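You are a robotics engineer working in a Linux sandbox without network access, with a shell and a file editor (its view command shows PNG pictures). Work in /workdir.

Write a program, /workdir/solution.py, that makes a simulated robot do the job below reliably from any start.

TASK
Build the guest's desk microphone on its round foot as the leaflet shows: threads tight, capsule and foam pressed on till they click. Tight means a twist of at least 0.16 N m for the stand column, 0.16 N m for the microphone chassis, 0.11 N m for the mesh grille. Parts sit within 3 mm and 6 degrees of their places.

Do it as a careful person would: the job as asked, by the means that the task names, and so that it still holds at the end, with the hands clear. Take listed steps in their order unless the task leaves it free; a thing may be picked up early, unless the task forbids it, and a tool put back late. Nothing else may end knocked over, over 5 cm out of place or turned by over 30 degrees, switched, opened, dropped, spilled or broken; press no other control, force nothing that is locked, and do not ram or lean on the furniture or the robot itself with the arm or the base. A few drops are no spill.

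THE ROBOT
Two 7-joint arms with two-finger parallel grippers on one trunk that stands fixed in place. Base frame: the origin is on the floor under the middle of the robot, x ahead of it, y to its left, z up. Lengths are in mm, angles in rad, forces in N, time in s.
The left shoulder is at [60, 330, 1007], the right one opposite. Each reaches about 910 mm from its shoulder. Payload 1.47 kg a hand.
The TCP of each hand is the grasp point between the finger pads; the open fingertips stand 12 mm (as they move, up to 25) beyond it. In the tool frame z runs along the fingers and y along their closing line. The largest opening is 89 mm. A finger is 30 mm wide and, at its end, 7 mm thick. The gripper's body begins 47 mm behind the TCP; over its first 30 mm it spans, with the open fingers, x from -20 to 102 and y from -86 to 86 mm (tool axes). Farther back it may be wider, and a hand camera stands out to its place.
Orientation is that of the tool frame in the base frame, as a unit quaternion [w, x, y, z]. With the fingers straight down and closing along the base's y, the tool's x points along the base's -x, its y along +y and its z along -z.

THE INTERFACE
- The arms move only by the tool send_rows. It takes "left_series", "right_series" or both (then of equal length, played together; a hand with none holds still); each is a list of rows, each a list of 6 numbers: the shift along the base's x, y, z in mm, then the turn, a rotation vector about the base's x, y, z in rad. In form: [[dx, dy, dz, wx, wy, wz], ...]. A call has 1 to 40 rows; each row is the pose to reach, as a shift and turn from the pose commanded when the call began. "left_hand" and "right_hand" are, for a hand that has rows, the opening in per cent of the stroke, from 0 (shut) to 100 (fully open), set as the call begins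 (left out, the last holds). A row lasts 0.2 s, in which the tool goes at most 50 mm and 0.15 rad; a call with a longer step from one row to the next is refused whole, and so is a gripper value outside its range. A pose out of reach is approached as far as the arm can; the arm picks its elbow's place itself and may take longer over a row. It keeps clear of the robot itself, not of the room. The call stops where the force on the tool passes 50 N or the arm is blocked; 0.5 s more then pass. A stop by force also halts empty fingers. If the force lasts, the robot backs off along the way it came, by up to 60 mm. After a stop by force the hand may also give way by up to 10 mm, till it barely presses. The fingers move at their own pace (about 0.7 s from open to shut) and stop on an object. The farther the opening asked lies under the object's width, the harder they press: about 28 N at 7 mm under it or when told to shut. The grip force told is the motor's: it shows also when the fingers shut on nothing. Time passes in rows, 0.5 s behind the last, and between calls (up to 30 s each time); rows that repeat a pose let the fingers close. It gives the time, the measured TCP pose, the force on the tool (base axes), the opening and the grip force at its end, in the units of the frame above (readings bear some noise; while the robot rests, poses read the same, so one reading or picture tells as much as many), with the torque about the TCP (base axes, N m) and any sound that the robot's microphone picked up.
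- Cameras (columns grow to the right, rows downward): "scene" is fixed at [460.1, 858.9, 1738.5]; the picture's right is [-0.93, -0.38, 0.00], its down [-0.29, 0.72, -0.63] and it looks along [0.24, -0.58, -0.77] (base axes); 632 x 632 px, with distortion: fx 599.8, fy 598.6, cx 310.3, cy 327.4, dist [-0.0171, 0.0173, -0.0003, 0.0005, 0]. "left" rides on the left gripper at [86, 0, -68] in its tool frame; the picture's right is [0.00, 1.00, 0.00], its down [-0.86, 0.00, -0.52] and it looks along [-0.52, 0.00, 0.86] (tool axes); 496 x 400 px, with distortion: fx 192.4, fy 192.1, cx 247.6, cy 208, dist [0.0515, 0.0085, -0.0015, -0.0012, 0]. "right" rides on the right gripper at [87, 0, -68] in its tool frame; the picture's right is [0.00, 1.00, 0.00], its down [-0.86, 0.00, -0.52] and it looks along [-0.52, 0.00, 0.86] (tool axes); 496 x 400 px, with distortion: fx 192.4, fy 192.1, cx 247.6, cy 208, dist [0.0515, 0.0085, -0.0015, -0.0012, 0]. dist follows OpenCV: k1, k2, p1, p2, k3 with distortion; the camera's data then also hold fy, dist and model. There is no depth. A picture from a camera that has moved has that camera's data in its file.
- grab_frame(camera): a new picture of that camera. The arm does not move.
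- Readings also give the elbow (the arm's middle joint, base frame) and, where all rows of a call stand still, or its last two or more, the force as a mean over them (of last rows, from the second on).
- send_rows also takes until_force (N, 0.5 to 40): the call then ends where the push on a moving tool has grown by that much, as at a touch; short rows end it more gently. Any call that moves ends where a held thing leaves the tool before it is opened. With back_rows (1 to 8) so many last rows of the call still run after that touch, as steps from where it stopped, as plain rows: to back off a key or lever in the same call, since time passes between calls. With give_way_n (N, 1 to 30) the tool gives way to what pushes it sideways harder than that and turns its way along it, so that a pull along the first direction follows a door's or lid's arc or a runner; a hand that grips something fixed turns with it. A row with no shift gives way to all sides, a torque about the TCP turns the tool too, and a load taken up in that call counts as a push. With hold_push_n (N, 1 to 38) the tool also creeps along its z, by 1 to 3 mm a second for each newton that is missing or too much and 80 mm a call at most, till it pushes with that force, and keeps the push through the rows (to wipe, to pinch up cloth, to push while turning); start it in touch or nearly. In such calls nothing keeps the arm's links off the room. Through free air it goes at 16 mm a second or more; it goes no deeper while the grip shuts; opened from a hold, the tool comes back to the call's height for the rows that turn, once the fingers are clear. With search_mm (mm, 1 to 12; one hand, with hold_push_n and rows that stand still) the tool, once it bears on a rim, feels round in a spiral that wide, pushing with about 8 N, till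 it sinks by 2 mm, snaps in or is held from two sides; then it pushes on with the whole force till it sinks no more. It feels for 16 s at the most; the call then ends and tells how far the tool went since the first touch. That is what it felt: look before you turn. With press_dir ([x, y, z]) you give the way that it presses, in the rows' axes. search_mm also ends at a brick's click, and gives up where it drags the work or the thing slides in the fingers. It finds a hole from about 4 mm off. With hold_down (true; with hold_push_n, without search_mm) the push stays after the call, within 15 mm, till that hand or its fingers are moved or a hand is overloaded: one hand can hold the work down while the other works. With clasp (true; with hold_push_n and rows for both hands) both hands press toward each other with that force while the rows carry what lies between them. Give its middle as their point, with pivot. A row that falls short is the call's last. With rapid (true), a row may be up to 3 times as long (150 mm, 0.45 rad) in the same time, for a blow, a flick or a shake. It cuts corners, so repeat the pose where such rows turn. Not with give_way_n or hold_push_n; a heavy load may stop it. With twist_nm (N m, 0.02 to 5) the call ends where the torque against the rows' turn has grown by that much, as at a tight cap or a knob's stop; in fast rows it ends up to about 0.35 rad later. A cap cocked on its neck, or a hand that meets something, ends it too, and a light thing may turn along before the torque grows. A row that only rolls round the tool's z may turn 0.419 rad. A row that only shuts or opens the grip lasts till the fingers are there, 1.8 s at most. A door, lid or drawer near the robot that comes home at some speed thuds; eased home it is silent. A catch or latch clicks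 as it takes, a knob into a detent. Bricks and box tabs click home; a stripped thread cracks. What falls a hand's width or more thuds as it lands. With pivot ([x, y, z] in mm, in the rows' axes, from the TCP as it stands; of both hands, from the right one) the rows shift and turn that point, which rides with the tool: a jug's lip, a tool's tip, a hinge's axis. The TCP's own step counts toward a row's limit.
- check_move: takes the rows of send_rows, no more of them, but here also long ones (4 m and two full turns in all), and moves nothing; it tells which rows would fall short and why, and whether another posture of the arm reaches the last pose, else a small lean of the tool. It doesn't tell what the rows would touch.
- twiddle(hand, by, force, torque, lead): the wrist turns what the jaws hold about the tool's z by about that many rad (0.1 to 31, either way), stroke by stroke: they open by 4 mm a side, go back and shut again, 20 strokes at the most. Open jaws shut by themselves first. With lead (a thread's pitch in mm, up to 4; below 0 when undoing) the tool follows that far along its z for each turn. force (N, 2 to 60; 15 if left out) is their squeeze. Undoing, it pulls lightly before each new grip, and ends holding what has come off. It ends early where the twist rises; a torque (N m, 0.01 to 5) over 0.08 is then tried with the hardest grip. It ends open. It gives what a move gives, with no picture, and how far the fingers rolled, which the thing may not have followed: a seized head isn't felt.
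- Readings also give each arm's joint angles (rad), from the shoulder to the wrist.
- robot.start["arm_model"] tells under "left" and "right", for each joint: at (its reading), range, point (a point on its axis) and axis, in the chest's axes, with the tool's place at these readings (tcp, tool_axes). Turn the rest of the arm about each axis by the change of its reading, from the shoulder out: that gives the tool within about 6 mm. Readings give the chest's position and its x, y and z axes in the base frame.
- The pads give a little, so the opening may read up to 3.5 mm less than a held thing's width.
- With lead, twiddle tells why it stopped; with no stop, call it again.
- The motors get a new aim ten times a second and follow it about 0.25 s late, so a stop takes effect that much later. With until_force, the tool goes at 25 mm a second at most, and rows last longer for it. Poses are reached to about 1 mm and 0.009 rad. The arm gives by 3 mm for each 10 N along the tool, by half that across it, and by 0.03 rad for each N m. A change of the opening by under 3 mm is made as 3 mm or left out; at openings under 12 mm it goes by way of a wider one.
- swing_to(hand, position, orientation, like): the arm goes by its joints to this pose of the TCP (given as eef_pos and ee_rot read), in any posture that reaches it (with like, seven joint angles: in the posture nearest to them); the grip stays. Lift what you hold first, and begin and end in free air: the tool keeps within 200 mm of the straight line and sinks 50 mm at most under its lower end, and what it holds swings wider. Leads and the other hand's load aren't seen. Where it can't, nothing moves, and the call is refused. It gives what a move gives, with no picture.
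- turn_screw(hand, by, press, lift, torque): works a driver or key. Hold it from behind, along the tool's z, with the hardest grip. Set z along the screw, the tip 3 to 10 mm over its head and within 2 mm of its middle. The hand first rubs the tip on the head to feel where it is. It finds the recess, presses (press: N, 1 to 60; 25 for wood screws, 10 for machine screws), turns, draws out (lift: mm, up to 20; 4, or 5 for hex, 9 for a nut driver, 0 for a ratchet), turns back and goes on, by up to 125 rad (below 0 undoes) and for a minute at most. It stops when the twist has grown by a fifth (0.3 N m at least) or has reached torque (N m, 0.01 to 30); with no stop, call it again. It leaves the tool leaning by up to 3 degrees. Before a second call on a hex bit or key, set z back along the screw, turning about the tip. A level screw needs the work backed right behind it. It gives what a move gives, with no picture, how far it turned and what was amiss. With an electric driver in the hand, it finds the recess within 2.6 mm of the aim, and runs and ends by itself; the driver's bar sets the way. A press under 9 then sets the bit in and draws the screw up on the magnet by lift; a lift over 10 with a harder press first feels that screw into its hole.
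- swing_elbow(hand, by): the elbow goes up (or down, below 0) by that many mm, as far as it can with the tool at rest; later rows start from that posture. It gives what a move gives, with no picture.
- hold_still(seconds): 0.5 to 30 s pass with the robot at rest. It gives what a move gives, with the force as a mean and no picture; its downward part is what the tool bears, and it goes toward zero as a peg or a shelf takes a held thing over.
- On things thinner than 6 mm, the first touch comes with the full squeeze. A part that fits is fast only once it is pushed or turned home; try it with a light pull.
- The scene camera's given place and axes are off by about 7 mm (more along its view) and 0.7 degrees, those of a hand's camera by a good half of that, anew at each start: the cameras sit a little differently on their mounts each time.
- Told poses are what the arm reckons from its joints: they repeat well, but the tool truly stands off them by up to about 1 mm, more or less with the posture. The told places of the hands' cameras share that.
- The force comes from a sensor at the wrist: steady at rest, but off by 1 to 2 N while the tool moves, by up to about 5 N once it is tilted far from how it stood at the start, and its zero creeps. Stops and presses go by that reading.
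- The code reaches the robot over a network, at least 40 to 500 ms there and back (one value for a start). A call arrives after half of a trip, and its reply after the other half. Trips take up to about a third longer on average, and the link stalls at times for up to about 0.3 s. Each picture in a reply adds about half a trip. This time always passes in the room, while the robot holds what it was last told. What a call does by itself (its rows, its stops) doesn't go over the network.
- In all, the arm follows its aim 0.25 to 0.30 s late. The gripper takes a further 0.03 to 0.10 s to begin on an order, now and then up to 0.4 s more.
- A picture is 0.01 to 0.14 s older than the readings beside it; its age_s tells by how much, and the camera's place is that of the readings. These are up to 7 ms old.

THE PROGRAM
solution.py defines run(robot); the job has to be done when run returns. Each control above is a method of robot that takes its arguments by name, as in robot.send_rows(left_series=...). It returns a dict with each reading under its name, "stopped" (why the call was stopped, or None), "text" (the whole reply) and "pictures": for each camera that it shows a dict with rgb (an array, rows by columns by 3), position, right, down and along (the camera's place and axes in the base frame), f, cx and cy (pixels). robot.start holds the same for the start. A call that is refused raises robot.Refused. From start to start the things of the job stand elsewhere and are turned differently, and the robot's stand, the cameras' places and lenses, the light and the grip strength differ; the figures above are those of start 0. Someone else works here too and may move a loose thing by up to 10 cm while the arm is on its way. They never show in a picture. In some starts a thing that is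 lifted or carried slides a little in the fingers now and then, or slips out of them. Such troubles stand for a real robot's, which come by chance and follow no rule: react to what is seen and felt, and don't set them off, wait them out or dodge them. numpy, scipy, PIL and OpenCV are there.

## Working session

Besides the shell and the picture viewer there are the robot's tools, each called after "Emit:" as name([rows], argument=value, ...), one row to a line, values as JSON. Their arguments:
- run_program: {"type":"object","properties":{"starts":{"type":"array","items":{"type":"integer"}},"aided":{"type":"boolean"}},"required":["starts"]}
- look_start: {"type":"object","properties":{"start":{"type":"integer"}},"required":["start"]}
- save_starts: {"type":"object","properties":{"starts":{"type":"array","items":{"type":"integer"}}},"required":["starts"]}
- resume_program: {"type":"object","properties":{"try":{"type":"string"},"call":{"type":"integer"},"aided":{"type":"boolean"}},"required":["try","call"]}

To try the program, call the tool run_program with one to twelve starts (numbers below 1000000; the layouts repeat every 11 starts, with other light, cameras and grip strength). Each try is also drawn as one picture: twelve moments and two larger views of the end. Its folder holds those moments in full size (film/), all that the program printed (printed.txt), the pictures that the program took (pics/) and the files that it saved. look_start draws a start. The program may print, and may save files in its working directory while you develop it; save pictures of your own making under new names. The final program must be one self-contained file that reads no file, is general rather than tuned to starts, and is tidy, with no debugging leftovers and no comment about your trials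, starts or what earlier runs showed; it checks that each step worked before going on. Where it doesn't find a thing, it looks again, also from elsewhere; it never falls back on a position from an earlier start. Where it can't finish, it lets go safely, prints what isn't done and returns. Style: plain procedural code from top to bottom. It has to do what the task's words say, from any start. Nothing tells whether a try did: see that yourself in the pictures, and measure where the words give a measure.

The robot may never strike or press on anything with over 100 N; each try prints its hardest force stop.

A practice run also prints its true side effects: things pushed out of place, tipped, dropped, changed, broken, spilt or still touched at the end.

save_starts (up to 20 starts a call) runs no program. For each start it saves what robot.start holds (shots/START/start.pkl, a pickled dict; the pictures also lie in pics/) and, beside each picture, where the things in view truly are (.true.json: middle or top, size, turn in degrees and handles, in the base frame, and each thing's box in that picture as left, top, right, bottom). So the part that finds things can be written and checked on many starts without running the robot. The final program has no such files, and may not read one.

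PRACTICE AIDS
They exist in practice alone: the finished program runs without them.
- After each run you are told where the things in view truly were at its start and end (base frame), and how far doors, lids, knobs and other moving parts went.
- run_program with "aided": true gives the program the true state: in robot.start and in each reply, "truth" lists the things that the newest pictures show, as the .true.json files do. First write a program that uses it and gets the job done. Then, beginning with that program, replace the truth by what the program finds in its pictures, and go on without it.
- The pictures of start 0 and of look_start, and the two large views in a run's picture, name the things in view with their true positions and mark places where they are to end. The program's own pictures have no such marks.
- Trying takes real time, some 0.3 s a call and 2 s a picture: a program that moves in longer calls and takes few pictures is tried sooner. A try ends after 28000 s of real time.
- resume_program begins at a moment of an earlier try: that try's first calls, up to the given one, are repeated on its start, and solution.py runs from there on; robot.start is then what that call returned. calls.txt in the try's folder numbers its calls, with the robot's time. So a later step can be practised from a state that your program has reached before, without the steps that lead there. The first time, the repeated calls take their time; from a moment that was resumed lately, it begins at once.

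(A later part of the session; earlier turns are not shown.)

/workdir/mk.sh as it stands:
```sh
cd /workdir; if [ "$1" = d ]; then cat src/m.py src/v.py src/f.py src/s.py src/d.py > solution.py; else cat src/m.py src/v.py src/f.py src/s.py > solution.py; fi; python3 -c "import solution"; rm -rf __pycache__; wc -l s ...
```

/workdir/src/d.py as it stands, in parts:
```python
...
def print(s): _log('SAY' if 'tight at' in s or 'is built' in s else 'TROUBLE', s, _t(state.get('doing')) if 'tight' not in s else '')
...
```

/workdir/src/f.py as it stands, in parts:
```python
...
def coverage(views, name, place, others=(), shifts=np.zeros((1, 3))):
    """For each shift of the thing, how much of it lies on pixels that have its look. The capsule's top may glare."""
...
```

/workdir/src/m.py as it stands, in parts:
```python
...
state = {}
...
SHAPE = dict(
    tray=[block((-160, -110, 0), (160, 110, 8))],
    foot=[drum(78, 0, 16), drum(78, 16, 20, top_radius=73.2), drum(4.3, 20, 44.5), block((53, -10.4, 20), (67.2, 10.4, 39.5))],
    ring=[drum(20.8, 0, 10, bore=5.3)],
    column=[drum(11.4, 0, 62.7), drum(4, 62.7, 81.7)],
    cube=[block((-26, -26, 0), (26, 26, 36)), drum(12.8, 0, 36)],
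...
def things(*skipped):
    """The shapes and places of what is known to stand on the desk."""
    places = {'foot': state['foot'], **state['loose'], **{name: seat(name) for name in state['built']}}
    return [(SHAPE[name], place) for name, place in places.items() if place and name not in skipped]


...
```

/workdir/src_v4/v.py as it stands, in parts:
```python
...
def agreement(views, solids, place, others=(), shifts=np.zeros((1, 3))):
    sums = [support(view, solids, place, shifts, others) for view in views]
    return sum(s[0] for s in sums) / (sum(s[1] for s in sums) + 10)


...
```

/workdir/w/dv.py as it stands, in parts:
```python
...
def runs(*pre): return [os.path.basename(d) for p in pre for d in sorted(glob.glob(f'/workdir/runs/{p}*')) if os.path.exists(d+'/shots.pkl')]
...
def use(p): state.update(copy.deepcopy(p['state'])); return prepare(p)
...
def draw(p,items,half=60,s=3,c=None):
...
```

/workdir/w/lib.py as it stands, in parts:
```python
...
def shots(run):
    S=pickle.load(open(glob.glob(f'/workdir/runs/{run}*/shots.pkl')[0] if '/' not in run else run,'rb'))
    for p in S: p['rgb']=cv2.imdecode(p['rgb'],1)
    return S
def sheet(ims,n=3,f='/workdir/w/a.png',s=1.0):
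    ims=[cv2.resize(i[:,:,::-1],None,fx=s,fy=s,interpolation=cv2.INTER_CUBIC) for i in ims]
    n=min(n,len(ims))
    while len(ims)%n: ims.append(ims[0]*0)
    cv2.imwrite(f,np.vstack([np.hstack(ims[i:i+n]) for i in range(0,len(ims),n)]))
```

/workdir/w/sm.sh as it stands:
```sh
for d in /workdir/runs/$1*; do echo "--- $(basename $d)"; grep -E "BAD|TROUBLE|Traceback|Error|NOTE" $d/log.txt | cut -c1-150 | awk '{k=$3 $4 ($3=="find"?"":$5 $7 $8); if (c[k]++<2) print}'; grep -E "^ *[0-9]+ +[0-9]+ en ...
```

Emit:
resume_program(try="030_start52", call=316, aided=true)

```text
start 52: the program ran to its end; ended at 719 s after 91 calls; force stops 0; side effects: none; picture: runs/035_start52/film.png
truly, at the start (base frame, mm): damper ring middle [570.0, 240.0, 759.0], turned -95.0 degrees; logo cube middle [589.0, 449.0, 772.0], turned -95.0 degrees; shock mount middle [680.0, 400.0, 775.0], turned -95.0 degrees; preamp board middle [576.0, -337.0, 781.0], turned -85.0 degrees; body sleeve middle [565.0, -238.0, 786.0], turned -85.0 degrees; pop screen middle [684.0, 222.0, 868.0], turned -95.0 degrees; stand column middle [579.0, 344.0, 795.0], turned -95.0 degrees; microphone chassis middle [556.0, -138.0, 798.0], turned -85.0 degrees; microphone capsule middle [656.0, -129.0, 769.0], turned -85.0 degrees; mesh grille middle [665.0, -229.0, 779.0], turned -85.0 degrees; foam windscreen middle [674.0, -328.0, 781.0], turned -85.0 degrees; microphone parts tray middle [615.0, -233.0, 758.0], turned -85.0 degrees; round stand foot middle [670.0, 50.0, 772.0], turned -90.0 degrees; host boom swivel middle [814.0, -137.0, 847.0], turned to -0.0 degrees (shut 0.0, open 40.0)
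truly, at the end (base frame, mm): damper ring middle [590.0, 46.0, 775.0], turned -33.0 degrees; logo cube middle [590.0, 44.0, 798.0], turned -90.0 degrees; shock mount middle [589.0, 45.0, 863.0], turned -91.0 degrees; preamp board middle [589.0, 46.0, 903.0], turned 89.0 degrees; body sleeve middle [568.0, -238.0, 786.0], turned -84.0 degrees; pop screen middle [684.0, 223.0, 868.0], turned -95.0 degrees; stand column middle [589.0, 45.0, 821.0], turned -138.0 degrees; microphone chassis middle [589.0, 45.0, 894.0], turned -91.0 degrees; microphone capsule middle [657.0, -128.0, 769.0], turned -84.0 degrees; mesh grille middle [667.0, -228.0, 779.0], turned -84.0 degrees; foam windscreen middle [677.0, -327.0, 781.0], turned -84.0 degrees; stand parts tray middle [635.0, 344.0, 762.0], turned -95.0 degrees; microphone parts tray middle [617.0, -233.0, 758.0], turned -84.0 degrees; guest fader middle [640.0, -585.0, 788.0], slid to 60.0 (shut 0.0, open 60.0); round stand foot middle [589.0, 45.0, 772.0], turned -92.0 degrees; guest mute button middle [672.0, -585.0, 783.0], slid to -0.0 (shut 0.0, open 2.0)
truly, parts that move: host boom swivel turns from 0 (shut) to 40 (open) degrees: -0 at the start, -0 to -0 on the way, -0 at the end; guest boom swivel turns from 0 (shut) to 40 (open) degrees: -0 at the start, -0 to -0 on the way, -0 at the end; guest fader slides from 0 (shut) to 60 (open) mm: 60 at the start, 60 to 60 on the way, 60 at the end; guest mute button slides from 0 (shut) to 2 (open) mm: -0 at the start, -0 to -0 on the way, -0 at the end; host fader slides from 0 (shut) to 60 (open) mm: 60 at the start, 60 to 60 on the way, 60 at the end
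```

```bash
cd /workdir; d=$(ls -d runs/* | tail -1); echo $d; cat $d/log.txt | cut -c1-170 | grep -E "NOTE|TROU|work |lowered|seated|travel/unfold|Err|Trace" 
```

```text
runs/035_start52
  23   586 TROUBLE it slipped out of the fingers <board 8 -166 z754 y51 t90>
  46   630 TROUBLE it slipped out of the fingers <board 8 -166 z754 y50 t90>
  74   693 TROUBLE it slipped out of the fingers <board 0 1 z876 y89 t0>
  76   694    . travel/unfold/move r 4 [ 429.9   43.3 1059.5] F [ 2.7 -1.9 -3.4] 0.26 w 49.9 q [ 1.5 -1.2 -0.5] <board 0 1 z876 y89 t0>  
  77   696    . find_again/travel/unfold r 0 [ 499.6 -370.2 1059.9] F [ 0.7 -0.3 -1.8] 0.0 w 49.9 q [ 0.4  1.  -0.4] <board 0 1 z876 y89 t0>  
  80   705 work [18] [589.9  43.9 750. ] [ 0.9 -1.1  0.  -0.3]
  80   705 seated 18 [ 4.2  0.  27.1] <board 0 1 z876 y89 t0> False
  83   708 work [19] [589.8  43.9 750. ] [ 0.8 -1.1  0.  -0.4]
  83   708 seated 19 [ 2.4 -0.  33.4] <board 0 1 z876 y89 t0> False
  87   712 work [20] [589.9  44.  750. ] [ 0.9 -1.   0.  -0.5]
  87   712 seated 20 [ 2.6 -0.  39.1] <board 0 1 z876 y89 t0> False
  87   712 NOTE <board 0 1 z876 y89 t0>
```

```bash
cd /workdir; rm -f src/x1.py; cp -r src src_v5; sh mk.sh d
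```

```text
1485 solution.py
```

Emit:
run_program(starts=[52,55,56,57,59,60,61,62,64,65], aided=true)

```text
start 52: the program ran to its end; ended at 787 s after 404 calls; force stops 0; side effects: mic card is still touched; picture: runs/036_start52/film.png
truly, at the start (base frame, mm): damper ring middle [570.0, 240.0, 759.0], turned -95.0 degrees; logo cube middle [589.0, 449.0, 772.0], turned -95.0 degrees; shock mount middle [680.0, 400.0, 775.0], turned -95.0 degrees; preamp board middle [576.0, -337.0, 781.0], turned -85.0 degrees; body sleeve middle [565.0, -238.0, 786.0], turned -85.0 degrees; pop screen middle [684.0, 222.0, 868.0], turned -95.0 degrees; stand column middle [579.0, 344.0, 795.0], turned -95.0 degrees; microphone chassis middle [556.0, -138.0, 798.0], turned -85.0 degrees; microphone capsule middle [656.0, -129.0, 769.0], turned -85.0 degrees; mesh grille middle [665.0, -229.0, 779.0], turned -85.0 degrees; foam windscreen middle [674.0, -328.0, 781.0], turned -85.0 degrees; microphone parts tray middle [615.0, -233.0, 758.0], turned -85.0 degrees; round stand foot middle [670.0, 50.0, 772.0], turned -90.0 degrees; host boom swivel middle [814.0, -137.0, 847.0], turned to -0.0 degrees (shut 0.0, open 40.0)
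truly, at the end (base frame, mm): damper ring middle [589.0, 46.0, 775.0], turned -23.0 degrees; logo cube middle [589.0, 45.0, 798.0], turned -91.0 degrees; shock mount middle [589.0, 45.0, 863.0], turned -89.0 degrees; preamp board middle [578.0, -338.0, 781.0], turned -82.0 degrees; body sleeve middle [611.0, -272.0, 786.0], turned -87.0 degrees; pop screen middle [684.0, 223.0, 868.0], turned -95.0 degrees; stand column middle [589.0, 46.0, 821.0], turned -138.0 degrees; microphone chassis middle [589.0, 46.0, 894.0], turned -93.0 degrees; microphone capsule middle [657.0, -129.0, 769.0], turned -84.0 degrees; mesh grille middle [667.0, -228.0, 779.0], turned -84.0 degrees; foam windscreen middle [676.0, -328.0, 781.0], turned -84.0 degrees; microphone parts tray middle [617.0, -233.0, 758.0], turned -84.0 degrees; memory card middle [796.0, -402.0, 751.0], turned -98.0 degrees; binder clip middle [810.0, -240.0, 758.0], turned -70.0 degrees; memory card middle [791.0, -447.0, 751.0], turned -78.0 degrees; guest fader middle [640.0, -585.0, 788.0], slid to 60.0 (shut 0.0, open 60.0)
truly, parts that move: host boom swivel turns from 0 (shut) to 40 (open) degrees: -0 at the start, -0 to -0 on the way, -0 at the end; guest boom swivel turns from 0 (shut) to 40 (open) degrees: -0 at the start, -0 to -0 on the way, -0 at the end; guest fader slides from 0 (shut) to 60 (open) mm: 60 at the start, 60 to 60 on the way, 60 at the end; guest mute button slides from 0 (shut) to 2 (open) mm: -0 at the start, -0 to -0 on the way, -0 at the end; host fader slides from 0 (shut) to 60 (open) mm: 60 at the start, 60 to 60 on the way, 60 at the end; dial turns from 0 (shut) to 355 (open) degrees: 0 at the start, 0 to 0 on the way, 0 at the end; music fader slides from 0 (shut) to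 60 (open) mm: 0 at the start, 0 to 0 on the way, 0 at the end

start 55: the program ran to its end; ended at 730 s after 427 calls; force stops 0; side effects: none; picture: runs/036_start55/film.png
truly, at the start (base frame, mm): damper ring middle [583.0, 150.0, 759.0], turned -87.0 degrees; logo cube middle [572.0, 360.0, 772.0], turned -87.0 degrees; shock mount middle [669.0, 325.0, 775.0], turned -87.0 degrees; preamp board middle [580.0, -376.0, 781.0], turned -95.0 degrees; body sleeve middle [587.0, -276.0, 786.0], turned -95.0 degrees; pop screen middle [698.0, 149.0, 868.0], turned -87.0 degrees; stand column middle [577.0, 255.0, 795.0], turned -87.0 degrees; microphone chassis middle [596.0, -177.0, 798.0], turned -95.0 degrees; microphone capsule middle [695.0, -185.0, 769.0], turned -95.0 degrees; mesh grille middle [687.0, -285.0, 779.0], turned -95.0 degrees; foam windscreen middle [679.0, -384.0, 781.0], turned -95.0 degrees; music fader middle [580.0, -735.0, 788.0], slid to 0.0 (shut 0.0, open 60.0); stand parts tray middle [632.0, 263.0, 762.0], turned -87.0 degrees; guest fader middle [640.0, -635.0, 788.0], slid to 60.0 (shut 0.0, open 60.0); host fader middle [640.0, -685.0, 788.0], slid to 60.0 (shut 0.0, open 60.0); guest mute button middle [672.0, -635.0, 783.0], slid to -0.0 (shut 0.0, open 2.0)
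truly, at the end (base frame, mm): damper ring middle [616.0, 0.0, 775.0], turned -34.0 degrees; logo cube middle [617.0, 1.0, 798.0], turned -99.0 degrees; shock mount middle [616.0, 1.0, 863.0], turned -102.0 degrees; preamp board middle [580.0, -376.0, 781.0], turned -95.0 degrees; body sleeve middle [587.0, -276.0, 786.0], turned -95.0 degrees; pop screen middle [698.0, 149.0, 868.0], turned -87.0 degrees; stand column middle [616.0, 1.0, 821.0], turned -140.0 degrees; microphone chassis middle [616.0, 1.0, 894.0], turned -109.0 degrees; microphone capsule middle [695.0, -185.0, 769.0], turned -95.0 degrees; mesh grille middle [687.0, -285.0, 779.0], turned -95.0 degrees; foam windscreen middle [679.0, -384.0, 781.0], turned -95.0 degrees; microphone parts tray middle [637.0, -281.0, 758.0], turned -95.0 degrees; stand parts tray middle [632.0, 263.0, 762.0], turned -87.0 degrees; guest boom swivel middle [804.0, 171.0, 847.0], turned to -0.0 degrees (shut 0.0, open 40.0); host boom swivel middle [814.0, -187.0, 847.0], turned to -0.0 degrees (shut 0.0, open 40.0); dial middle [680.0, 630.0, 798.0], turned to 0.0 degrees (shut 0.0, open 355.0)
truly, parts that move: music fader slides from 0 (shut) to 60 (open) mm: 0 at the start, 0 to 0 on the way, 0 at the end; guest fader slides from 0 (shut) to 60 (open) mm: 60 at the start, 60 to 60 on the way, 60 at the end; host fader slides from 0 (shut) to 60 (open) mm: 60 at the start, 60 to 60 on the way, 60 at the end; guest mute button slides from 0 (shut) to 2 (open) mm: -0 at the start, -0 to -0 on the way, -0 at the end; dial turns from 0 (shut) to 355 (open) degrees: 0 at the start, 0 to 0 on the way, 0 at the end; host boom swivel turns from 0 (shut) to 40 (open) degrees: -0 at the start, -0 to -0 on the way, -0 at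 the end; guest boom swivel turns from 0 (shut) to 40 (open) degrees: -0 at the start, -0 to -0 on the way, -0 at the end; guest gain knob turns from 0 (shut) to 270 (open) degrees: 135 at the start, 135 to 135 on the way, 135 at the end

start 56: the program ran to its end; ended at 494 s after 278 calls; force stops 0; side effects: mic card is still touched; picture: runs/036_start56/film.png
truly, at the start (base frame, mm): damper ring middle [569.0, 247.0, 759.0], turned -92.0 degrees; logo cube middle [575.0, 457.0, 772.0], turned -92.0 degrees; shock mount middle [669.0, 414.0, 775.0], turned -92.0 degrees; preamp board middle [591.0, -312.0, 781.0], turned -91.0 degrees; body sleeve middle [591.0, -212.0, 786.0], turned -91.0 degrees; pop screen middle [683.0, 236.0, 868.0], turned -92.0 degrees; stand column middle [572.0, 352.0, 795.0], turned -92.0 degrees; microphone chassis middle [593.0, -112.0, 798.0], turned -91.0 degrees; microphone capsule middle [693.0, -114.0, 769.0], turned -91.0 degrees; mesh grille middle [691.0, -214.0, 779.0], turned -91.0 degrees; foam windscreen middle [690.0, -314.0, 781.0], turned -91.0 degrees; stand parts tray middle [627.0, 355.0, 762.0], turned -92.0 degrees; round stand foot middle [670.0, 50.0, 772.0], turned -90.0 degrees; microphone parts tray middle [641.0, -213.0, 758.0], turned -91.0 degrees; guest boom swivel middle [804.0, 221.0, 847.0], turned to -0.0 degrees (shut 0.0, open 40.0); host boom swivel middle [814.0, -137.0, 847.0], turned to -0.0 degrees (shut 0.0, open 40.0)
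truly, at the end (base frame, mm): damper ring middle [584.0, 45.0, 775.0], turned -92.0 degrees; logo cube middle [585.0, 45.0, 798.0], turned -90.0 degrees; shock mount middle [585.0, 45.0, 863.0], turned -90.0 degrees; preamp board middle [592.0, -312.0, 781.0], turned -91.0 degrees; body sleeve middle [592.0, -212.0, 786.0], turned -91.0 degrees; pop screen middle [683.0, 237.0, 868.0], turned -92.0 degrees; stand column middle [585.0, 46.0, 821.0], turned -137.0 degrees; microphone chassis middle [585.0, 46.0, 894.0], turned -91.0 degrees; microphone capsule middle [694.0, -113.0, 769.0], turned -91.0 degrees; mesh grille middle [692.0, -214.0, 779.0], turned -91.0 degrees; foam windscreen middle [691.0, -313.0, 781.0], turned -91.0 degrees; microphone parts tray middle [642.0, -213.0, 758.0], turned -91.0 degrees; binder clip middle [810.0, -240.0, 758.0], turned -70.0 degrees; memory card middle [796.0, -402.0, 751.0], turned -98.0 degrees; memory card middle [791.0, -447.0, 751.0], turned -78.0 degrees; host boom swivel middle [814.0, -137.0, 847.0], turned to -0.0 degrees (shut 0.0, open 40.0)
truly, parts that move: guest boom swivel turns from 0 (shut) to 40 (open) degrees: -0 at the start, -0 to -0 on the way, -0 at the end; host boom swivel turns from 0 (shut) to 40 (open) degrees: -0 at the start, -0 to -0 on the way, -0 at the end; guest fader slides from 0 (shut) to 60 (open) mm: 60 at the start, 60 to 60 on the way, 60 at the end; guest mute button slides from 0 (shut) to 2 (open) mm: -0 at the start, -0 to -0 on the way, -0 at the end; host fader slides from 0 (shut) to 60 (open) mm: 60 at the start, 60 to 60 on the way, 60 at the end; dial turns from 0 (shut) to 355 (open) degrees: 0 at the start, 0 to 0 on the way, 0 at the end

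start 57: the program ran to its end; ended at 809 s after 473 calls; force stops 0; side effects: none; picture: runs/036_start57/film.png
truly, at the start (base frame, mm): damper ring middle [534.0, 164.0, 759.0], turned -85.0 degrees; logo cube middle [516.0, 373.0, 772.0], turned -85.0 degrees; shock mount middle [614.0, 341.0, 775.0], turned -85.0 degrees; preamp board middle [524.0, -373.0, 781.0], turned -94.0 degrees; body sleeve middle [530.0, -274.0, 786.0], turned -94.0 degrees; pop screen middle [649.0, 166.0, 868.0], turned -85.0 degrees; stand column middle [525.0, 269.0, 795.0], turned -85.0 degrees; microphone chassis middle [538.0, -174.0, 798.0], turned -94.0 degrees; microphone capsule middle [638.0, -182.0, 769.0], turned -94.0 degrees; mesh grille middle [630.0, -281.0, 779.0], turned -94.0 degrees; foam windscreen middle [622.0, -381.0, 781.0], turned -94.0 degrees; microphone parts tray middle [580.0, -277.0, 758.0], turned -94.0 degrees; round stand foot middle [620.0, 0.0, 772.0], turned -90.0 degrees; host boom swivel middle [764.0, -187.0, 847.0], turned to -0.0 degrees (shut 0.0, open 40.0); binder clip middle [760.0, -290.0, 758.0], turned -70.0 degrees; stand parts tray middle [579.0, 278.0, 762.0], turned -85.0 degrees
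truly, at the end (base frame, mm): damper ring middle [620.0, 0.0, 775.0], turned -36.0 degrees; logo cube middle [621.0, 1.0, 798.0], turned -91.0 degrees; shock mount middle [620.0, 0.0, 863.0], turned -91.0 degrees; body sleeve middle [620.0, 0.0, 902.0], turned -98.0 degrees; pop screen middle [620.0, -58.0, 884.0], turned -90.0 degrees; stand column middle [620.0, 0.0, 821.0], turned -123.0 degrees; microphone chassis middle [620.0, 0.0, 894.0], turned -84.0 degrees; mesh grille middle [620.0, 0.0, 959.0], turned -112.0 degrees; foam windscreen middle [620.0, 0.0, 967.0], turned -94.0 degrees; microphone parts tray middle [581.0, -278.0, 758.0], turned -94.0 degrees; stand parts tray middle [579.0, 278.0, 762.0], turned -85.0 degrees; guest boom swivel middle [754.0, 171.0, 847.0], turned to -0.0 degrees (shut 0.0, open 40.0); host boom swivel middle [764.0, -187.0, 847.0], turned to -0.0 degrees (shut 0.0, open 40.0); binder clip middle [760.0, -290.0, 758.0], turned -70.0 degrees; guest fader middle [590.0, -635.0, 788.0], slid to 60.0 (shut 0.0, open 60.0); highlighter middle [752.0, 419.0, 758.0], turned 8.0 degrees
truly, parts that move: host boom swivel turns from 0 (shut) to 40 (open) degrees: -0 at the start, -0 to -0 on the way, -0 at the end; guest boom swivel turns from 0 (shut) to 40 (open) degrees: -0 at the start, -0 to -0 on the way, -0 at the end; dial turns from 0 (shut) to 355 (open) degrees: 0 at the start, 0 to 0 on the way, 0 at the end; guest fader slides from 0 (shut) to 60 (open) mm: 60 at the start, 60 to 60 on the way, 60 at the end; guest mute button slides from 0 (shut) to 2 (open) mm: -0 at the start, -0 to -0 on the way, -0 at the end

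start 59: the program ran to its end; ended at 548 s after 290 calls; force stops 0; side effects: none; picture: runs/036_start59/film.png
truly, at the start (base frame, mm): damper ring middle [635.0, 113.0, 759.0], turned -89.0 degrees; logo cube middle [633.0, 323.0, 772.0], turned -89.0 degrees; shock mount middle [728.0, 284.0, 775.0], turned -89.0 degrees; preamp board middle [611.0, -454.0, 781.0], turned -88.0 degrees; body sleeve middle [606.0, -354.0, 786.0], turned -88.0 degrees; pop screen middle [750.0, 107.0, 868.0], turned -89.0 degrees; stand column middle [634.0, 218.0, 795.0], turned -89.0 degrees; microphone chassis middle [603.0, -254.0, 798.0], turned -88.0 degrees; microphone capsule middle [703.0, -251.0, 769.0], turned -88.0 degrees; mesh grille middle [706.0, -351.0, 779.0], turned -88.0 degrees; foam windscreen middle [709.0, -451.0, 781.0], turned -88.0 degrees
truly, at the end (base frame, mm): damper ring middle [624.0, -54.0, 775.0], turned -33.0 degrees; logo cube middle [625.0, -54.0, 798.0], turned -90.0 degrees; shock mount middle [624.0, -53.0, 863.0], turned -90.0 degrees; preamp board middle [612.0, -453.0, 781.0], turned -89.0 degrees; body sleeve middle [608.0, -354.0, 786.0], turned -88.0 degrees; pop screen middle [750.0, 108.0, 868.0], turned -89.0 degrees; stand column middle [624.0, -54.0, 821.0], turned -134.0 degrees; microphone chassis middle [624.0, -54.0, 894.0], turned -85.0 degrees; microphone capsule middle [704.0, -251.0, 769.0], turned -88.0 degrees; mesh grille middle [708.0, -351.0, 779.0], turned -88.0 degrees; foam windscreen middle [711.0, -451.0, 781.0], turned -88.0 degrees; microphone parts tray middle [658.0, -352.0, 758.0], turned -88.0 degrees; stand parts tray middle [689.0, 224.0, 762.0], turned -89.0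 degrees; round stand foot middle [624.0, -54.0, 772.0], turned -90.0 degrees; dial middle [730.0, 580.0, 798.0], turned to 0.0 degrees (shut 0.0, open 355.0)
truly, parts that move: dial turns from 0 (shut) to 355 (open) degrees: 0 at the start, 0 to 0 on the way, 0 at the end; host boom swivel turns from 0 (shut) to 40 (open) degrees: -0 at the start, -0 to -0 on the way, -0 at the end; guest boom swivel turns from 0 (shut) to 40 (open) degrees: -0 at the start, -0 to -0 on the way, -0 at the end; guest fader slides from 0 (shut) to 60 (open) mm: 60 at the start, 60 to 60 on the way, 60 at the end; guest mute button slides from 0 (shut) to 2 (open) mm: -0 at the start, -0 to -0 on the way, -0 at the end; guest gain knob turns from 0 (shut) to 270 (open) degrees: 135 at the start, 135 to 135 on the way, 135 at the end

start 60: the program ran to its end; ended at 768 s after 457 calls; force stops 0; side effects: none; picture: runs/036_start60/film.png
truly, at the start (base frame, mm): damper ring middle [614.0, 232.0, 759.0], turned -88.0 degrees; logo cube middle [607.0, 442.0, 772.0], turned -88.0 degrees; shock mount middle [703.0, 405.0, 775.0], turned -88.0 degrees; preamp board middle [634.0, -333.0, 781.0], turned -93.0 degrees; body sleeve middle [638.0, -234.0, 786.0], turned -93.0 degrees; pop screen middle [729.0, 229.0, 868.0], turned -88.0 degrees; stand column middle [610.0, 337.0, 795.0], turned -88.0 degrees; microphone chassis middle [643.0, -134.0, 798.0], turned -93.0 degrees; microphone capsule middle [743.0, -139.0, 769.0], turned -93.0 degrees; mesh grille middle [738.0, -239.0, 779.0], turned -93.0 degrees; foam windscreen middle [732.0, -339.0, 781.0], turned -93.0 degrees; music fader middle [630.0, -685.0, 788.0], slid to 0.0 (shut 0.0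, open 60.0); host fader middle [690.0, -635.0, 788.0], slid to 60.0 (shut 0.0, open 60.0); guest fader middle [690.0, -585.0, 788.0], slid to 60.0 (shut 0.0, open 60.0); host mute button middle [722.0, -635.0, 783.0], slid to -0.0 (shut 0.0, open 2.0); jingle button middle [722.0, -685.0, 783.0], slid to -0.0 (shut 0.0, open 2.0)
truly, at the end (base frame, mm): logo cube middle [714.0, 56.0, 798.0], turned -88.0 degrees; shock mount middle [715.0, 57.0, 863.0], turned -87.0 degrees; body sleeve middle [715.0, 56.0, 902.0], turned -94.0 degrees; pop screen middle [716.0, -4.0, 884.0], turned -89.0 degrees; stand column middle [715.0, 56.0, 821.0], turned -132.0 degrees; microphone chassis middle [715.0, 56.0, 894.0], turned -89.0 degrees; foam windscreen middle [715.0, 56.0, 967.0], turned -92.0 degrees; stand parts tray middle [665.0, 344.0, 762.0], turned -88.0 degrees; microphone parts tray middle [690.0, -236.0, 758.0], turned -93.0 degrees; guest fader middle [690.0, -585.0, 788.0], slid to 60.0 (shut 0.0, open 60.0); guest mute button middle [722.0, -585.0, 783.0], slid to -0.0 (shut 0.0, open 2.0)
truly, parts that move: music fader slides from 0 (shut) to 60 (open) mm: 0 at the start, 0 to 0 on the way, 0 at the end; host fader slides from 0 (shut) to 60 (open) mm: 60 at the start, 60 to 60 on the way, 60 at the end; guest fader slides from 0 (shut) to 60 (open) mm: 60 at the start, 60 to 60 on the way, 60 at the end; host mute button slides from 0 (shut) to 2 (open) mm: -0 at the start, -0 to -0 on the way, -0 at the end; jingle button slides from 0 (shut) to 2 (open) mm: -0 at the start, -0 to -0 on the way, -0 at the end; guest mute button slides from 0 (shut) to 2 (open) mm: -0 at the start, -0 to -0 on the way, -0 at the end; guest boom swivel turns from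 0 (shut) to 40 (open) degrees: -0 at the start, -0 to -0 on the way, -0 at the end; host boom swivel turns from 0 (shut) to 40 (open) degrees: -0 at the start, -0 to -0 on the way, -0 at the end

start 61: the program ran to its end; ended at 785 s after 492 calls; force stops 0; side effects: none; picture: runs/036_start61/film.png
truly, at the start (base frame, mm): damper ring middle [570.0, 209.0, 759.0], turned -86.0 degrees; logo cube middle [555.0, 419.0, 772.0], turned -86.0 degrees; shock mount middle [653.0, 386.0, 775.0], turned -86.0 degrees; preamp board middle [563.0, -330.0, 781.0], turned -88.0 degrees; body sleeve middle [558.0, -230.0, 786.0], turned -88.0 degrees; pop screen middle [685.0, 211.0, 868.0], turned -86.0 degrees; stand column middle [563.0, 314.0, 795.0], turned -86.0 degrees; microphone chassis middle [554.0, -130.0, 798.0], turned -88.0 degrees; microphone capsule middle [654.0, -126.0, 769.0], turned -88.0 degrees; mesh grille middle [658.0, -226.0, 779.0], turned -88.0 degrees; foam windscreen middle [662.0, -326.0, 781.0], turned -88.0 degrees; stand parts tray middle [617.0, 323.0, 762.0], turned -86.0 degrees; microphone parts tray middle [608.0, -228.0, 758.0], turned -88.0 degrees; guest boom swivel middle [804.0, 221.0, 847.0], turned to -0.0 degrees (shut 0.0, open 40.0); round stand foot middle [670.0, 50.0, 772.0], turned -90.0 degrees; host boom swivel middle [814.0, -137.0, 847.0], turned to -0.0 degrees (shut 0.0, open 40.0)
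truly, at the end (base frame, mm): logo cube middle [665.0, 45.0, 798.0], turned -90.0 degrees; shock mount middle [666.0, 47.0, 863.0], turned -91.0 degrees; body sleeve middle [666.0, 46.0, 902.0], turned -89.0 degrees; pop screen middle [665.0, -14.0, 884.0], turned -90.0 degrees; stand column middle [666.0, 46.0, 821.0], turned -131.0 degrees; microphone chassis middle [666.0, 46.0, 894.0], turned -87.0 degrees; foam windscreen middle [666.0, 46.0, 967.0], turned -87.0 degrees; stand parts tray middle [617.0, 323.0, 762.0], turned -86.0 degrees; microphone parts tray middle [611.0, -228.0, 758.0], turned -87.0 degrees; guest fader middle [640.0, -585.0, 788.0], slid to 60.0 (shut 0.0, open 60.0); guest mute button middle [672.0, -585.0, 783.0], slid to -0.0 (shut 0.0, open 2.0); guest boom swivel middle [804.0, 221.0, 847.0], turned to -0.0 degrees (shut 0.0, open 40.0); host fader middle [640.0, -635.0, 788.0], slid to 60.0 (shut 0.0, open 60.0); guest gain knob middle [713.0, -585.0, 789.0], turned to 135.0 degrees (shut 0.0, open 270.0); music fader middle [580.0, -685.0, 788.0], slid to 0.0 (shut 0.0, open 60.0); round stand foot middle [666.0, 46.0, 772.0], turned -90.0 degrees
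truly, parts that move: guest boom swivel turns from 0 (shut) to 40 (open) degrees: -0 at the start, -0 to -0 on the way, -0 at the end; host boom swivel turns from 0 (shut) to 40 (open) degrees: -0 at the start, -0 to -0 on the way, -0 at the end; dial turns from 0 (shut) to 355 (open) degrees: 0 at the start, 0 to 0 on the way, 0 at the end; guest fader slides from 0 (shut) to 60 (open) mm: 60 at the start, 60 to 60 on the way, 60 at the end; guest mute button slides from 0 (shut) to 2 (open) mm: -0 at the start, -0 to -0 on the way, -0 at the end; host fader slides from 0 (shut) to 60 (open) mm: 60 at the start, 60 to 60 on the way, 60 at the end; guest gain knob turns from 0 (shut) to 270 (open) degrees: 135 at the start, 135 to 135 on the way, 135 at the end; music fader slides from 0 (shut) to 60 (open) mm: 0 at the start, 0 to 0 on the way, 0 at the end

start 62: the program ran to its end; ended at 453 s after 271 calls; force stops 0; side effects: mic card is still touched; picture: runs/036_start62/film.png
truly, at the start (base frame, mm): damper ring middle [506.0, 204.0, 759.0], turned -91.0 degrees; logo cube middle [508.0, 414.0, 772.0], turned -91.0 degrees; shock mount middle [602.0, 373.0, 775.0], turned -91.0 degrees; preamp board middle [508.0, -350.0, 781.0], turned -96.0 degrees; body sleeve middle [517.0, -250.0, 786.0], turned -96.0 degrees; pop screen middle [620.0, 196.0, 868.0], turned -91.0 degrees; stand column middle [507.0, 309.0, 795.0], turned -91.0 degrees; microphone chassis middle [527.0, -151.0, 798.0], turned -96.0 degrees; microphone capsule middle [627.0, -161.0, 769.0], turned -96.0 degrees; mesh grille middle [616.0, -260.0, 779.0], turned -96.0 degrees; foam windscreen middle [606.0, -360.0, 781.0], turned -96.0 degrees; stand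 parts tray middle [562.0, 313.0, 762.0], turned -91.0 degrees; round stand foot middle [620.0, 50.0, 772.0], turned -90.0 degrees; guest boom swivel middle [754.0, 221.0, 847.0], turned to -0.0 degrees (shut 0.0, open 40.0); microphone parts tray middle [567.0, -255.0, 758.0], turned -96.0 degrees
truly, at the end (base frame, mm): logo cube middle [586.0, 46.0, 798.0], turned -91.0 degrees; shock mount middle [586.0, 46.0, 863.0], turned -90.0 degrees; preamp board middle [510.0, -350.0, 781.0], turned -93.0 degrees; body sleeve middle [519.0, -251.0, 786.0], turned -95.0 degrees; pop screen middle [620.0, 196.0, 868.0], turned -91.0 degrees; stand column middle [586.0, 47.0, 821.0], turned -136.0 degrees; microphone chassis middle [586.0, 47.0, 894.0], turned -95.0 degrees; microphone capsule middle [627.0, -160.0, 769.0], turned -95.0 degrees; mesh grille middle [618.0, -260.0, 779.0], turned -95.0 degrees; foam windscreen middle [609.0, -359.0, 781.0], turned -95.0 degrees; microphone parts tray middle [568.0, -255.0, 758.0], turned -95.0 degrees; memory card middle [746.0, -402.0, 751.0], turned -98.0 degrees; memory card middle [741.0, -447.0, 751.0], turned -78.0 degrees; binder clip middle [760.0, -240.0, 758.0], turned -70.0 degrees; stand parts tray middle [562.0, 313.0, 762.0], turned -91.0 degrees; recording console cord middle [754.0, -534.0, 758.0]
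truly, parts that move: guest boom swivel turns from 0 (shut) to 40 (open) degrees: -0 at the start, -0 to -0 on the way, -0 at the end; guest fader slides from 0 (shut) to 60 (open) mm: 60 at the start, 60 to 60 on the way, 60 at the end; guest mute button slides from 0 (shut) to 2 (open) mm: -0 at the start, -0 to -0 on the way, -0 at the end; guest gain knob turns from 0 (shut) to 270 (open) degrees: 135 at the start, 135 to 135 on the way, 135 at the end; host boom swivel turns from 0 (shut) to 40 (open) degrees: -0 at the start, -0 to -0 on the way, -0 at the end; dial turns from 0 (shut) to 355 (open) degrees: 0 at the start, 0 to 0 on the way, 0 at the end

start 64: the program ran to its end; ended at 511 s after 316 calls; force stops 0; side effects: mic card is still touched; picture: runs/036_start64/film.png
truly, at the start (base frame, mm): damper ring middle [563.0, 117.0, 759.0], turned -94.0 degrees; logo cube middle [579.0, 326.0, 772.0], turned -94.0 degrees; shock mount middle [670.0, 280.0, 775.0], turned -94.0 degrees; preamp board middle [563.0, -419.0, 781.0], turned -88.0 degrees; body sleeve middle [559.0, -319.0, 786.0], turned -88.0 degrees; pop screen middle [677.0, 102.0, 868.0], turned -94.0 degrees; stand column middle [571.0, 222.0, 795.0], turned -94.0 degrees; microphone chassis middle [556.0, -219.0, 798.0], turned -88.0 degrees; microphone capsule middle [656.0, -216.0, 769.0], turned -88.0 degrees; mesh grille middle [659.0, -316.0, 779.0], turned -88.0 degrees; foam windscreen middle [662.0, -416.0, 781.0], turned -88.0 degrees; stand parts tray middle [626.0, 223.0, 762.0], turned -94.0 degrees; music fader middle [580.0, -785.0, 788.0], slid to 0.0 (shut 0.0, open 60.0); guest boom swivel middle [804.0, 121.0, 847.0], turned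 to -0.0 degrees (shut 0.0, open 40.0); guest fader middle [640.0, -685.0, 788.0], slid to 60.0 (shut 0.0, open 60.0); round stand foot middle [670.0, -50.0, 772.0], turned -90.0 degrees
truly, at the end (base frame, mm): logo cube middle [625.0, -49.0, 798.0], turned -91.0 degrees; shock mount middle [625.0, -49.0, 863.0], turned -88.0 degrees; preamp board middle [564.0, -419.0, 781.0], turned -88.0 degrees; body sleeve middle [560.0, -319.0, 786.0], turned -88.0 degrees; pop screen middle [677.0, 102.0, 868.0], turned -94.0 degrees; stand column middle [625.0, -50.0, 821.0], turned -132.0 degrees; microphone chassis middle [625.0, -50.0, 894.0], turned -86.0 degrees; microphone capsule middle [656.0, -215.0, 769.0], turned -88.0 degrees; mesh grille middle [660.0, -315.0, 779.0], turned -88.0 degrees; foam windscreen middle [663.0, -415.0, 781.0], turned -88.0 degrees; microphone parts tray middle [610.0, -317.0, 758.0], turned -88.0 degrees; binder clip middle [810.0, -340.0, 758.0], turned -70.0 degrees; memory card middle [796.0, -502.0, 751.0], turned -98.0 degrees; memory card middle [791.0, -547.0, 751.0], turned -78.0 degrees; host boom swivel middle [814.0, -237.0, 847.0], turned to -0.0 degrees (shut 0.0, open 40.0); pen middle [880.0, -410.0, 755.0], turned -86.0 degrees
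truly, parts that move: music fader slides from 0 (shut) to 60 (open) mm: 0 at the start, 0 to 0 on the way, 0 at the end; guest boom swivel turns from 0 (shut) to 40 (open) degrees: -0 at the start, -0 to -0 on the way, -0 at the end; guest fader slides from 0 (shut) to 60 (open) mm: 60 at the start, 60 to 60 on the way, 60 at the end; dial turns from 0 (shut) to 355 (open) degrees: 0 at the start, 0 to 0 on the way, 0 at the end; host boom swivel turns from 0 (shut) to 40 (open) degrees: -0 at the start, -0 to -0 on the way, -0 at the end

start 65: the program ran to its end; ended at 464 s after 276 calls; force stops 0; side effects: mic card is still touched; picture: runs/036_start65/film.png
truly, at the start (base frame, mm): damper ring middle [612.0, 182.0, 759.0], turned -85.0 degrees; logo cube middle [596.0, 391.0, 772.0], turned -85.0 degrees; shock mount middle [694.0, 359.0, 775.0], turned -85.0 degrees; preamp board middle [629.0, -396.0, 781.0], turned -88.0 degrees; body sleeve middle [623.0, -296.0, 786.0], turned -88.0 degrees; pop screen middle [728.0, 184.0, 868.0], turned -85.0 degrees; stand column middle [604.0, 287.0, 795.0], turned -85.0 degrees; microphone chassis middle [618.0, -196.0, 798.0], turned -88.0 degrees; microphone capsule middle [718.0, -192.0, 769.0], turned -88.0 degrees; mesh grille middle [723.0, -291.0, 779.0], turned -88.0 degrees; foam windscreen middle [727.0, -391.0, 781.0], turned -88.0 degrees; microphone parts tray middle [673.0, -294.0, 758.0], turned -88.0 degrees; host boom swivel middle [864.0, -187.0, 847.0], turned to -0.0 degrees (shut 0.0, open 40.0); round stand foot middle [720.0, 0.0, 772.0], turned -90.0 degrees; binder clip middle [860.0, -290.0, 758.0], turned -70.0 degrees; stand parts tray middle [659.0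, 296.0, 762.0], turned -85.0 degrees
truly, at the end (base frame, mm): logo cube middle [617.0, -1.0, 798.0], turned -90.0 degrees; shock mount middle [616.0, -1.0, 863.0], turned -91.0 degrees; preamp board middle [629.0, -396.0, 781.0], turned -87.0 degrees; body sleeve middle [624.0, -296.0, 786.0], turned -87.0 degrees; pop screen middle [728.0, 185.0, 868.0], turned -85.0 degrees; stand column middle [616.0, -1.0, 821.0], turned -129.0 degrees; microphone chassis middle [616.0, -1.0, 894.0], turned -92.0 degrees; microphone capsule middle [719.0, -191.0, 769.0], turned -87.0 degrees; mesh grille middle [723.0, -291.0, 779.0], turned -87.0 degrees; foam windscreen middle [728.0, -391.0, 781.0], turned -87.0 degrees; microphone parts tray middle [674.0, -294.0, 758.0], turned -87.0 degrees; memory card middle [846.0, -452.0, 751.0], turned -98.0 degrees; memory card middle [841.0, -497.0, 751.0], turned -78.0 degrees; binder clip middle [860.0, -290.0, 758.0], turned -70.0 degrees; guest mute button middle [722.0, -635.0, 783.0], slid to -0.0 (shut 0.0, open 2.0); guest gain knob middle [763.0, -635.0, 789.0], turned to 135.0 degrees (shut 0.0, open 270.0)
truly, parts that move: host boom swivel turns from 0 (shut) to 40 (open) degrees: -0 at the start, -0 to -0 on the way, -0 at the end; dial turns from 0 (shut) to 355 (open) degrees: 0 at the start, 0 to 0 on the way, 0 at the end; guest fader slides from 0 (shut) to 60 (open) mm: 60 at the start, 60 to 60 on the way, 60 at the end; guest mute button slides from 0 (shut) to 2 (open) mm: -0 at the start, -0 to -0 on the way, -0 at the end; guest boom swivel turns from 0 (shut) to 40 (open) degrees: -0 at the start, -0 to -0 on the way, -0 at the end; host fader slides from 0 (shut) to 60 (open) mm: 60 at the start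, 60 to 60 on the way, 60 at the end; guest gain knob turns from 0 (shut) to 270 (open) degrees: 135 at the start, 135 to 135 on the way, 135 at the end
```

```bash
cd /workdir; sh w/sm.sh 036
```

```text
--- 036_start52
  21    32 find board [4, 5, 6, 7] 0.1 [232.8 -76.2 -32.2 -17.2] BAD
  49   106 find board [4, 5, 6, 7] 0.08 [235.5 -64.9 -27.8 -18.2] BAD
 267   455 TROUBLE The board: it does not sit well in the fingers. <board -12 -383 z754 y-83 t1>
 292   519 TROUBLE The board: it does not sit well in the fingers. <board -12 -383 z754 y-83 t0>
 400   784 TROUBLE Stopped: the rows must be a list of 1 to 40 entries. Not fitted: board, sleeve, capsule, grille, foam, screen. <board -11 -384 z754
 402   787 TROUBLE The right hand could not be taken back: the rows must be a list of 1 to 40 entries. <board -11 -384 z754 y-82 t0>
 402   787 end foot 589 46 z750 y-91 ring z770 column z780 y-138 cube 0 -1 z780 y-91 mount 0 -1 z842 y-89 chassis z850 y-93 board -11 -384 z754 y-82 sleeve 22 -318 z754 capsule 68 -175 z754 grille 78 -274 z754 foam 87 -374 z754 screen 95 177 z754 y-95 t2 cpu 216
--- 036_start55
  21    42 find board [4, 5, 6, 7] 0.1 [-1.2 -2.2 -0.   4.8] BAD
  21    42 find board [4, 5, 6, 7] 0.08 [224.1 -73.2 -21.4  -7.3] BAD
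 268   500 TROUBLE The chassis: it is not seen in its seat. <chassis 0 0 z850 y-88 t0>
 292   531 TROUBLE The chassis: it is not seen in its seat. <chassis 0 0 z850 y-94 t0>
 423   721 TROUBLE Stopped: the chassis could not be fitted. Not fitted: chassis, board, sleeve, capsule, grille, foam, screen. <chassis 0 0 z850 y-10
 427   730 end foot 616 1 z750 y-98 ring 0 -1 z770 column z780 y-140 cube 1 0 z780 y-99 mount z842 y-102 chassis z850 y-109 board -36 -377 z754 y-95 t3 sleeve -29 -277 z754 capsule 79 -186 z754 grille 71 -286 z754 foam 63 -385 z754 screen 82 148 z754 y-87 t2 cpu 128
--- 036_start56
  21    35 find board [4, 5, 6, 7] 0.1 [224.1 -85.3 -28.2  -9.8] BAD
  49   109 find board [4, 5, 6, 7] 0.1 [ 0.8 -0.4 -0.   7.5] BAD
 274   491 TROUBLE The board: it does not sit well in the fingers. <board 7 -358 z754 y-91 t2>
 274   491 TROUBLE Stopped: the rows must be a list of 1 to 40 entries. Not fitted: board, sleeve, capsule, grille, foam, screen. <board 7 -358 z754 y
 276   494 TROUBLE The right hand could not be taken back: the rows must be a list of 1 to 40 entries. <board 7 -358 z754 y-91 t1>
 276   494 end foot 585 46 z750 y-91 ring -1 -1 z770 column z780 y-137 cube 0 -1 z780 y-90 mount 0 -1 z842 y-90 chassis z850 y-91 board 7 -358 z754 y-91 t1 sleeve 7 -258 z754 capsule 109 -159 z754 grille 107 -260 z754 foam 106 -359 z754 screen 98 191 z754 y-92 t2 cpu 111
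--- 036_start57
 473   809 end foot 620 0 z750 y-90 ring z770 column z780 y-123 cube 1 1 z780 y-91 mount z842 y-91 chassis z850 y-84 board z876 y-84 sleeve z870 capsule z932 grille z934 foam z940 screen 0 -58 z770 y-90 t1 cpu 121
--- 036_start59
  21    37 find board [4, 5, 6, 7] 0.09 [229.8 -40.1 -20.5 -20.5] BAD
  49   116 find board [4, 5, 6, 7] 0.16 [233.6 -41.5 -24.5 -19.4] BAD
 281   523 TROUBLE The board: it does not sit well in the fingers. <board -12 -400 z754 y-89 t1>
 281   523 TROUBLE Stopped: the rows must be a list of 1 to 40 entries. Not fitted: board, sleeve, capsule, grille, foam, screen. <board -12 -400 z754
 289   548 end foot 624 -54 z750 y-90 ring z770 column z780 y-134 cube 1 0 z780 y-90 mount 0 1 z842 y-90 chassis z850 y-85 board -12 -399 z754 y-89 t1 sleeve -16 -300 z754 capsule 80 -197 z754 grille 84 -297 z754 foam 87 -397 z754 screen 126 162 z754 y-89 t2 cpu 101
--- 036_start60
  12    17 find screen [0, 1, 2, 3] 0.33 [  5.4   6.2  -0.3 -10.6] BAD
 457   768 end foot 715 56 z750 y-89 ring 0 -1 z770 column z780 y-132 cube -1 0 z780 y-88 mount 0 1 z842 y-87 chassis z850 y-89 board z876 y-89 sleeve z870 capsule z932 grille z934 foam z940 screen 1 -60 z770 y-89 cpu 107
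--- 036_start61
  21    32 find board [4, 5, 6, 7] 0.09 [252.8 -72.3 -22.1 -12.6] BAD
  49   101 find board [4, 5, 6, 7] 0.12 [235.2 -67.  -22.  -17.9] BAD
 449   703 TROUBLE The foam: it is not seen in its seat. <foam 0 0 z940 y-87 t0>
 492   785 end foot 666 46 z750 y-90 ring z770 column z780 y-131 cube -1 -1 z780 y-90 mount 0 1 z842 y-91 chassis z850 y-87 board -1 0 z876 y-87 sleeve z870 capsule z932 grille z934 foam z940 screen -1 -60 z770 y-90 cpu 125
--- 036_start62
 267   451 TROUBLE The board: it does not sit well in the fingers. <board -77 -397 z754 y-93 t0>
 267   451 TROUBLE Stopped: the rows must be a list of 1 to 40 entries. Not fitted: board, sleeve, capsule, grille, foam, screen. <board -77 -397 z754
 269   453 TROUBLE The right hand could not be taken back: the rows must be a list of 1 to 40 entries. <board -76 -397 z754 y-93 t0>
 269   453 end foot 586 47 z750 y-91 ring 0 -1 z770 column z780 y-136 cube 0 -1 z780 y-91 mount 0 -1 z842 y-90 chassis z850 y-95 board -76 -397 z754 y-93 sleeve -67 -298 z754 capsule 41 -207 z754 grille 32 -307 z754 foam 23 -406 z754 screen 34 149 z754 y-91 t2 cpu 106
--- 036_start64
  21    30 find board [4, 5, 6, 7] 0.1 [ 0.9  2.1 -0.1  3.1] BAD
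  21    30 find board [4, 5, 6, 7] 0.09 [227.9 -63.7 -25.   84. ] BAD
 216   359 TROUBLE The chassis: it slipped out of the fingers. <chassis -70 -169 z754 y-89 t0>
 312   508 TROUBLE The board: it does not sit well in the fingers. <board -61 -369 z754 y-88 t2>
 312   508 TROUBLE Stopped: the rows must be a list of 1 to 40 entries. Not fitted: board, sleeve, capsule, grille, foam, screen. <board -61 -369 z754
 314   511 TROUBLE The right hand could not be taken back: the rows must be a list of 1 to 40 entries. <board -61 -369 z754 y-88 t1>
 314   511 end foot 625 -50 z750 y-90 ring z770 column z780 y-132 cube 0 1 z780 y-91 mount 0 1 z842 y-88 chassis z850 y-86 board -61 -369 z754 y-88 t1 sleeve -65 -269 z754 capsule 31 -165 z754 grille 35 -265 z754 foam 38 -365 z754 screen 52 152 z754 y-94 t2 cpu 129
--- 036_start65
 272   461 TROUBLE The board: it does not sit well in the fingers. <board 13 -395 z754 y-87 t2>
 272   461 TROUBLE Stopped: the rows must be a list of 1 to 40 entries. Not fitted: board, sleeve, capsule, grille, foam, screen. <board 13 -395 z754 
 274   464 TROUBLE The right hand could not be taken back: the rows must be a list of 1 to 40 entries. <board 13 -395 z754 y-87 t1>
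 274   464 end foot 616 -1 z750 y-90 ring 1 0 z770 column z780 y-129 cube 1 0 z780 y-90 mount z842 y-91 chassis z850 y-92 board 13 -395 z754 y-87 t1 sleeve 8 -295 z754 capsule 103 -190 z754 grille 107 -290 z754 foam 112 -390 z754 screen 112 186 z754 y-85 t2 cpu 106
```

```bash
cd /workdir/w; grep -h -E "seated|hold |held |lowered" ../runs/036_start55/log.txt | awk '$1>195' | cut -c1-120 | head -14;  grep -h -E "seated" ../runs/036_start61/log.txt | tail -4 | cut -c1-120; cat > t26.py <<'E'
from dv import *
ims=[]
for r in runs('036'):
    S=shots(r)
    for p in S:
        if p['tag']=='take_hold' and p['state']['held']['name']=='board':
            use(p); turn,origin=state['held']['place']; place=(p['axes']@turn,p['tcp']+p['axes']@origin)
            slides=np.outer(np.arange(-14,15,4),p['axes'][:,2])
            print(r,origin,agreement([p],SHAPE['board'],place,things(),slides),coverage([p],'board',place,things(),slides))
            ims.append(draw(p,[('board',place)],50,3)); break
sheet(ims,5)
E
python3 t26.py
```

```text
 198   397 held 43 [ 0.5 -0.  77.1] [ 0.1 -0.6  1.3 -2.9]
 202   403 held 44 [ 0.7 -0.  76.2] [-0.7 -0.   1.2 -1.6]
 206   409 lowered [-0.6 -0.3  4.5] <chassis 0 1 z854 y-68 t0> False
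 268   500 seated 45 [ 3.7  2.2 37.5] <chassis 0 0 z850 y-88 t0> False
 271   504 seated 46 [ 5.   2.3 36.6] <chassis 0 0 z850 y-88 t0> False
 276   513 hold chassis 39.3 [0. 0.] [-0.1 -0.  75.7] [-0.1 -0.6  5.  -2.8]
 292   531 seated 48 [ 3.8 -3.5 35.9] <chassis 0 0 z850 y-94 t0> False
 295   537 seated 49 [ 5.3 -3.  34.7] <chassis 0 0 z850 y-94 t0> False
 299   546 hold chassis 39.3 [-0.1  0. ] [-1.2 -0.  76.1] [-0.4 -0.5  5.3 -2.9]
 314   564 seated 51 [ 4.4 -7.4 36.9] <chassis 0 0 z850 y-98 t0> False
 317   568 seated 52 [ 3.7 -8.2 37.3] <chassis 0 0 z850 y-98 t0> False
 321   577 hold chassis 39.3 [-0.2  0. ] [-0.6 -0.  77. ] [-0.5 -0.2  3.7 -2.1]
 335   593 seated 54 [ 4.  -9.3 39.5] <chassis 0 0 z850 y-100 t0> False
 338   597 seated 55 [  4.4 -10.1  36.4] <chassis 0 0 z850 y-100 t0> False
 421   658 seated 66 [-0.5 -0.  45.9] <grille 0 0 z934 y-105 t0> False
 449   703 seated 72 [ 4.4 -0.  45.4] <foam 0 0 z940 y-87 t0> True
 452   706 seated 73 [ 0.5 -0.  51.5] <foam 0 0 z940 y-87 t0> True
 455   708 seated 74 [ 0.4 -0.  50.1] <foam 0 0 z940 y-87 t0> True
036_start52 [ 0.72  0.   63.93] [ 0.54  0.47  0.39  0.29  0.19  0.14  0.05 -0.02] [0.72 0.7  0.69 0.69 0.68 0.69 0.67 0.63]
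036_start56 [ 0.28  0.   63.52] [0.56 0.54 0.44 0.39 0.28 0.17 0.08 0.02] [0.68 0.69 0.67 0.67 0.7  0.7  0.7  0.69]
036_start57 [ 0.4   0.   63.82] [ 0.28  0.24  0.18  0.09  0.06  0.01 -0.01 -0.09] [0.62 0.63 0.67 0.68 0.66 0.61 0.61 0.56]
036_start59 [ 0.2  -0.   63.47] [ 0.45  0.41  0.27  0.22  0.12  0.06 -0.01 -0.05] [0.68 0.76 0.76 0.78 0.79 0.76 0.73 0.65]
036_start60 [ 1.11 -0.   63.18] [0.58 0.54 0.46 0.39 0.29 0.21 0.18 0.08] [0.69 0.77 0.77 0.8  0.77 0.72 0.67 0.7 ]
036_start61 [ 0.47  0.   63.63] [ 0.42  0.37  0.27  0.21  0.12  0.07  0.04 -0.02] [0.84 0.87 0.86 0.84 0.78 0.74 0.71 0.66]
036_start62 [ 0.17  0.   64.34] [ 0.47  0.42  0.29  0.21  0.06 -0.03 -0.06 -0.15] [0.66 0.74 0.78 0.81 0.8  0.78 0.75 0.72]
036_start64 [-0.24  0.   63.89] [ 0.57  0.54  0.4   0.32  0.17  0.06 -0.03 -0.17] [0.68 0.66 0.66 0.65 0.68 0.68 0.68 0.65]
036_start65 [-0.8   0.   63.85] [ 0.35  0.29  0.14  0.09 -0.04 -0.1  -0.18 -0.25] [0.68 0.67 0.65 0.67 0.66 0.67 0.63 0.62]
```

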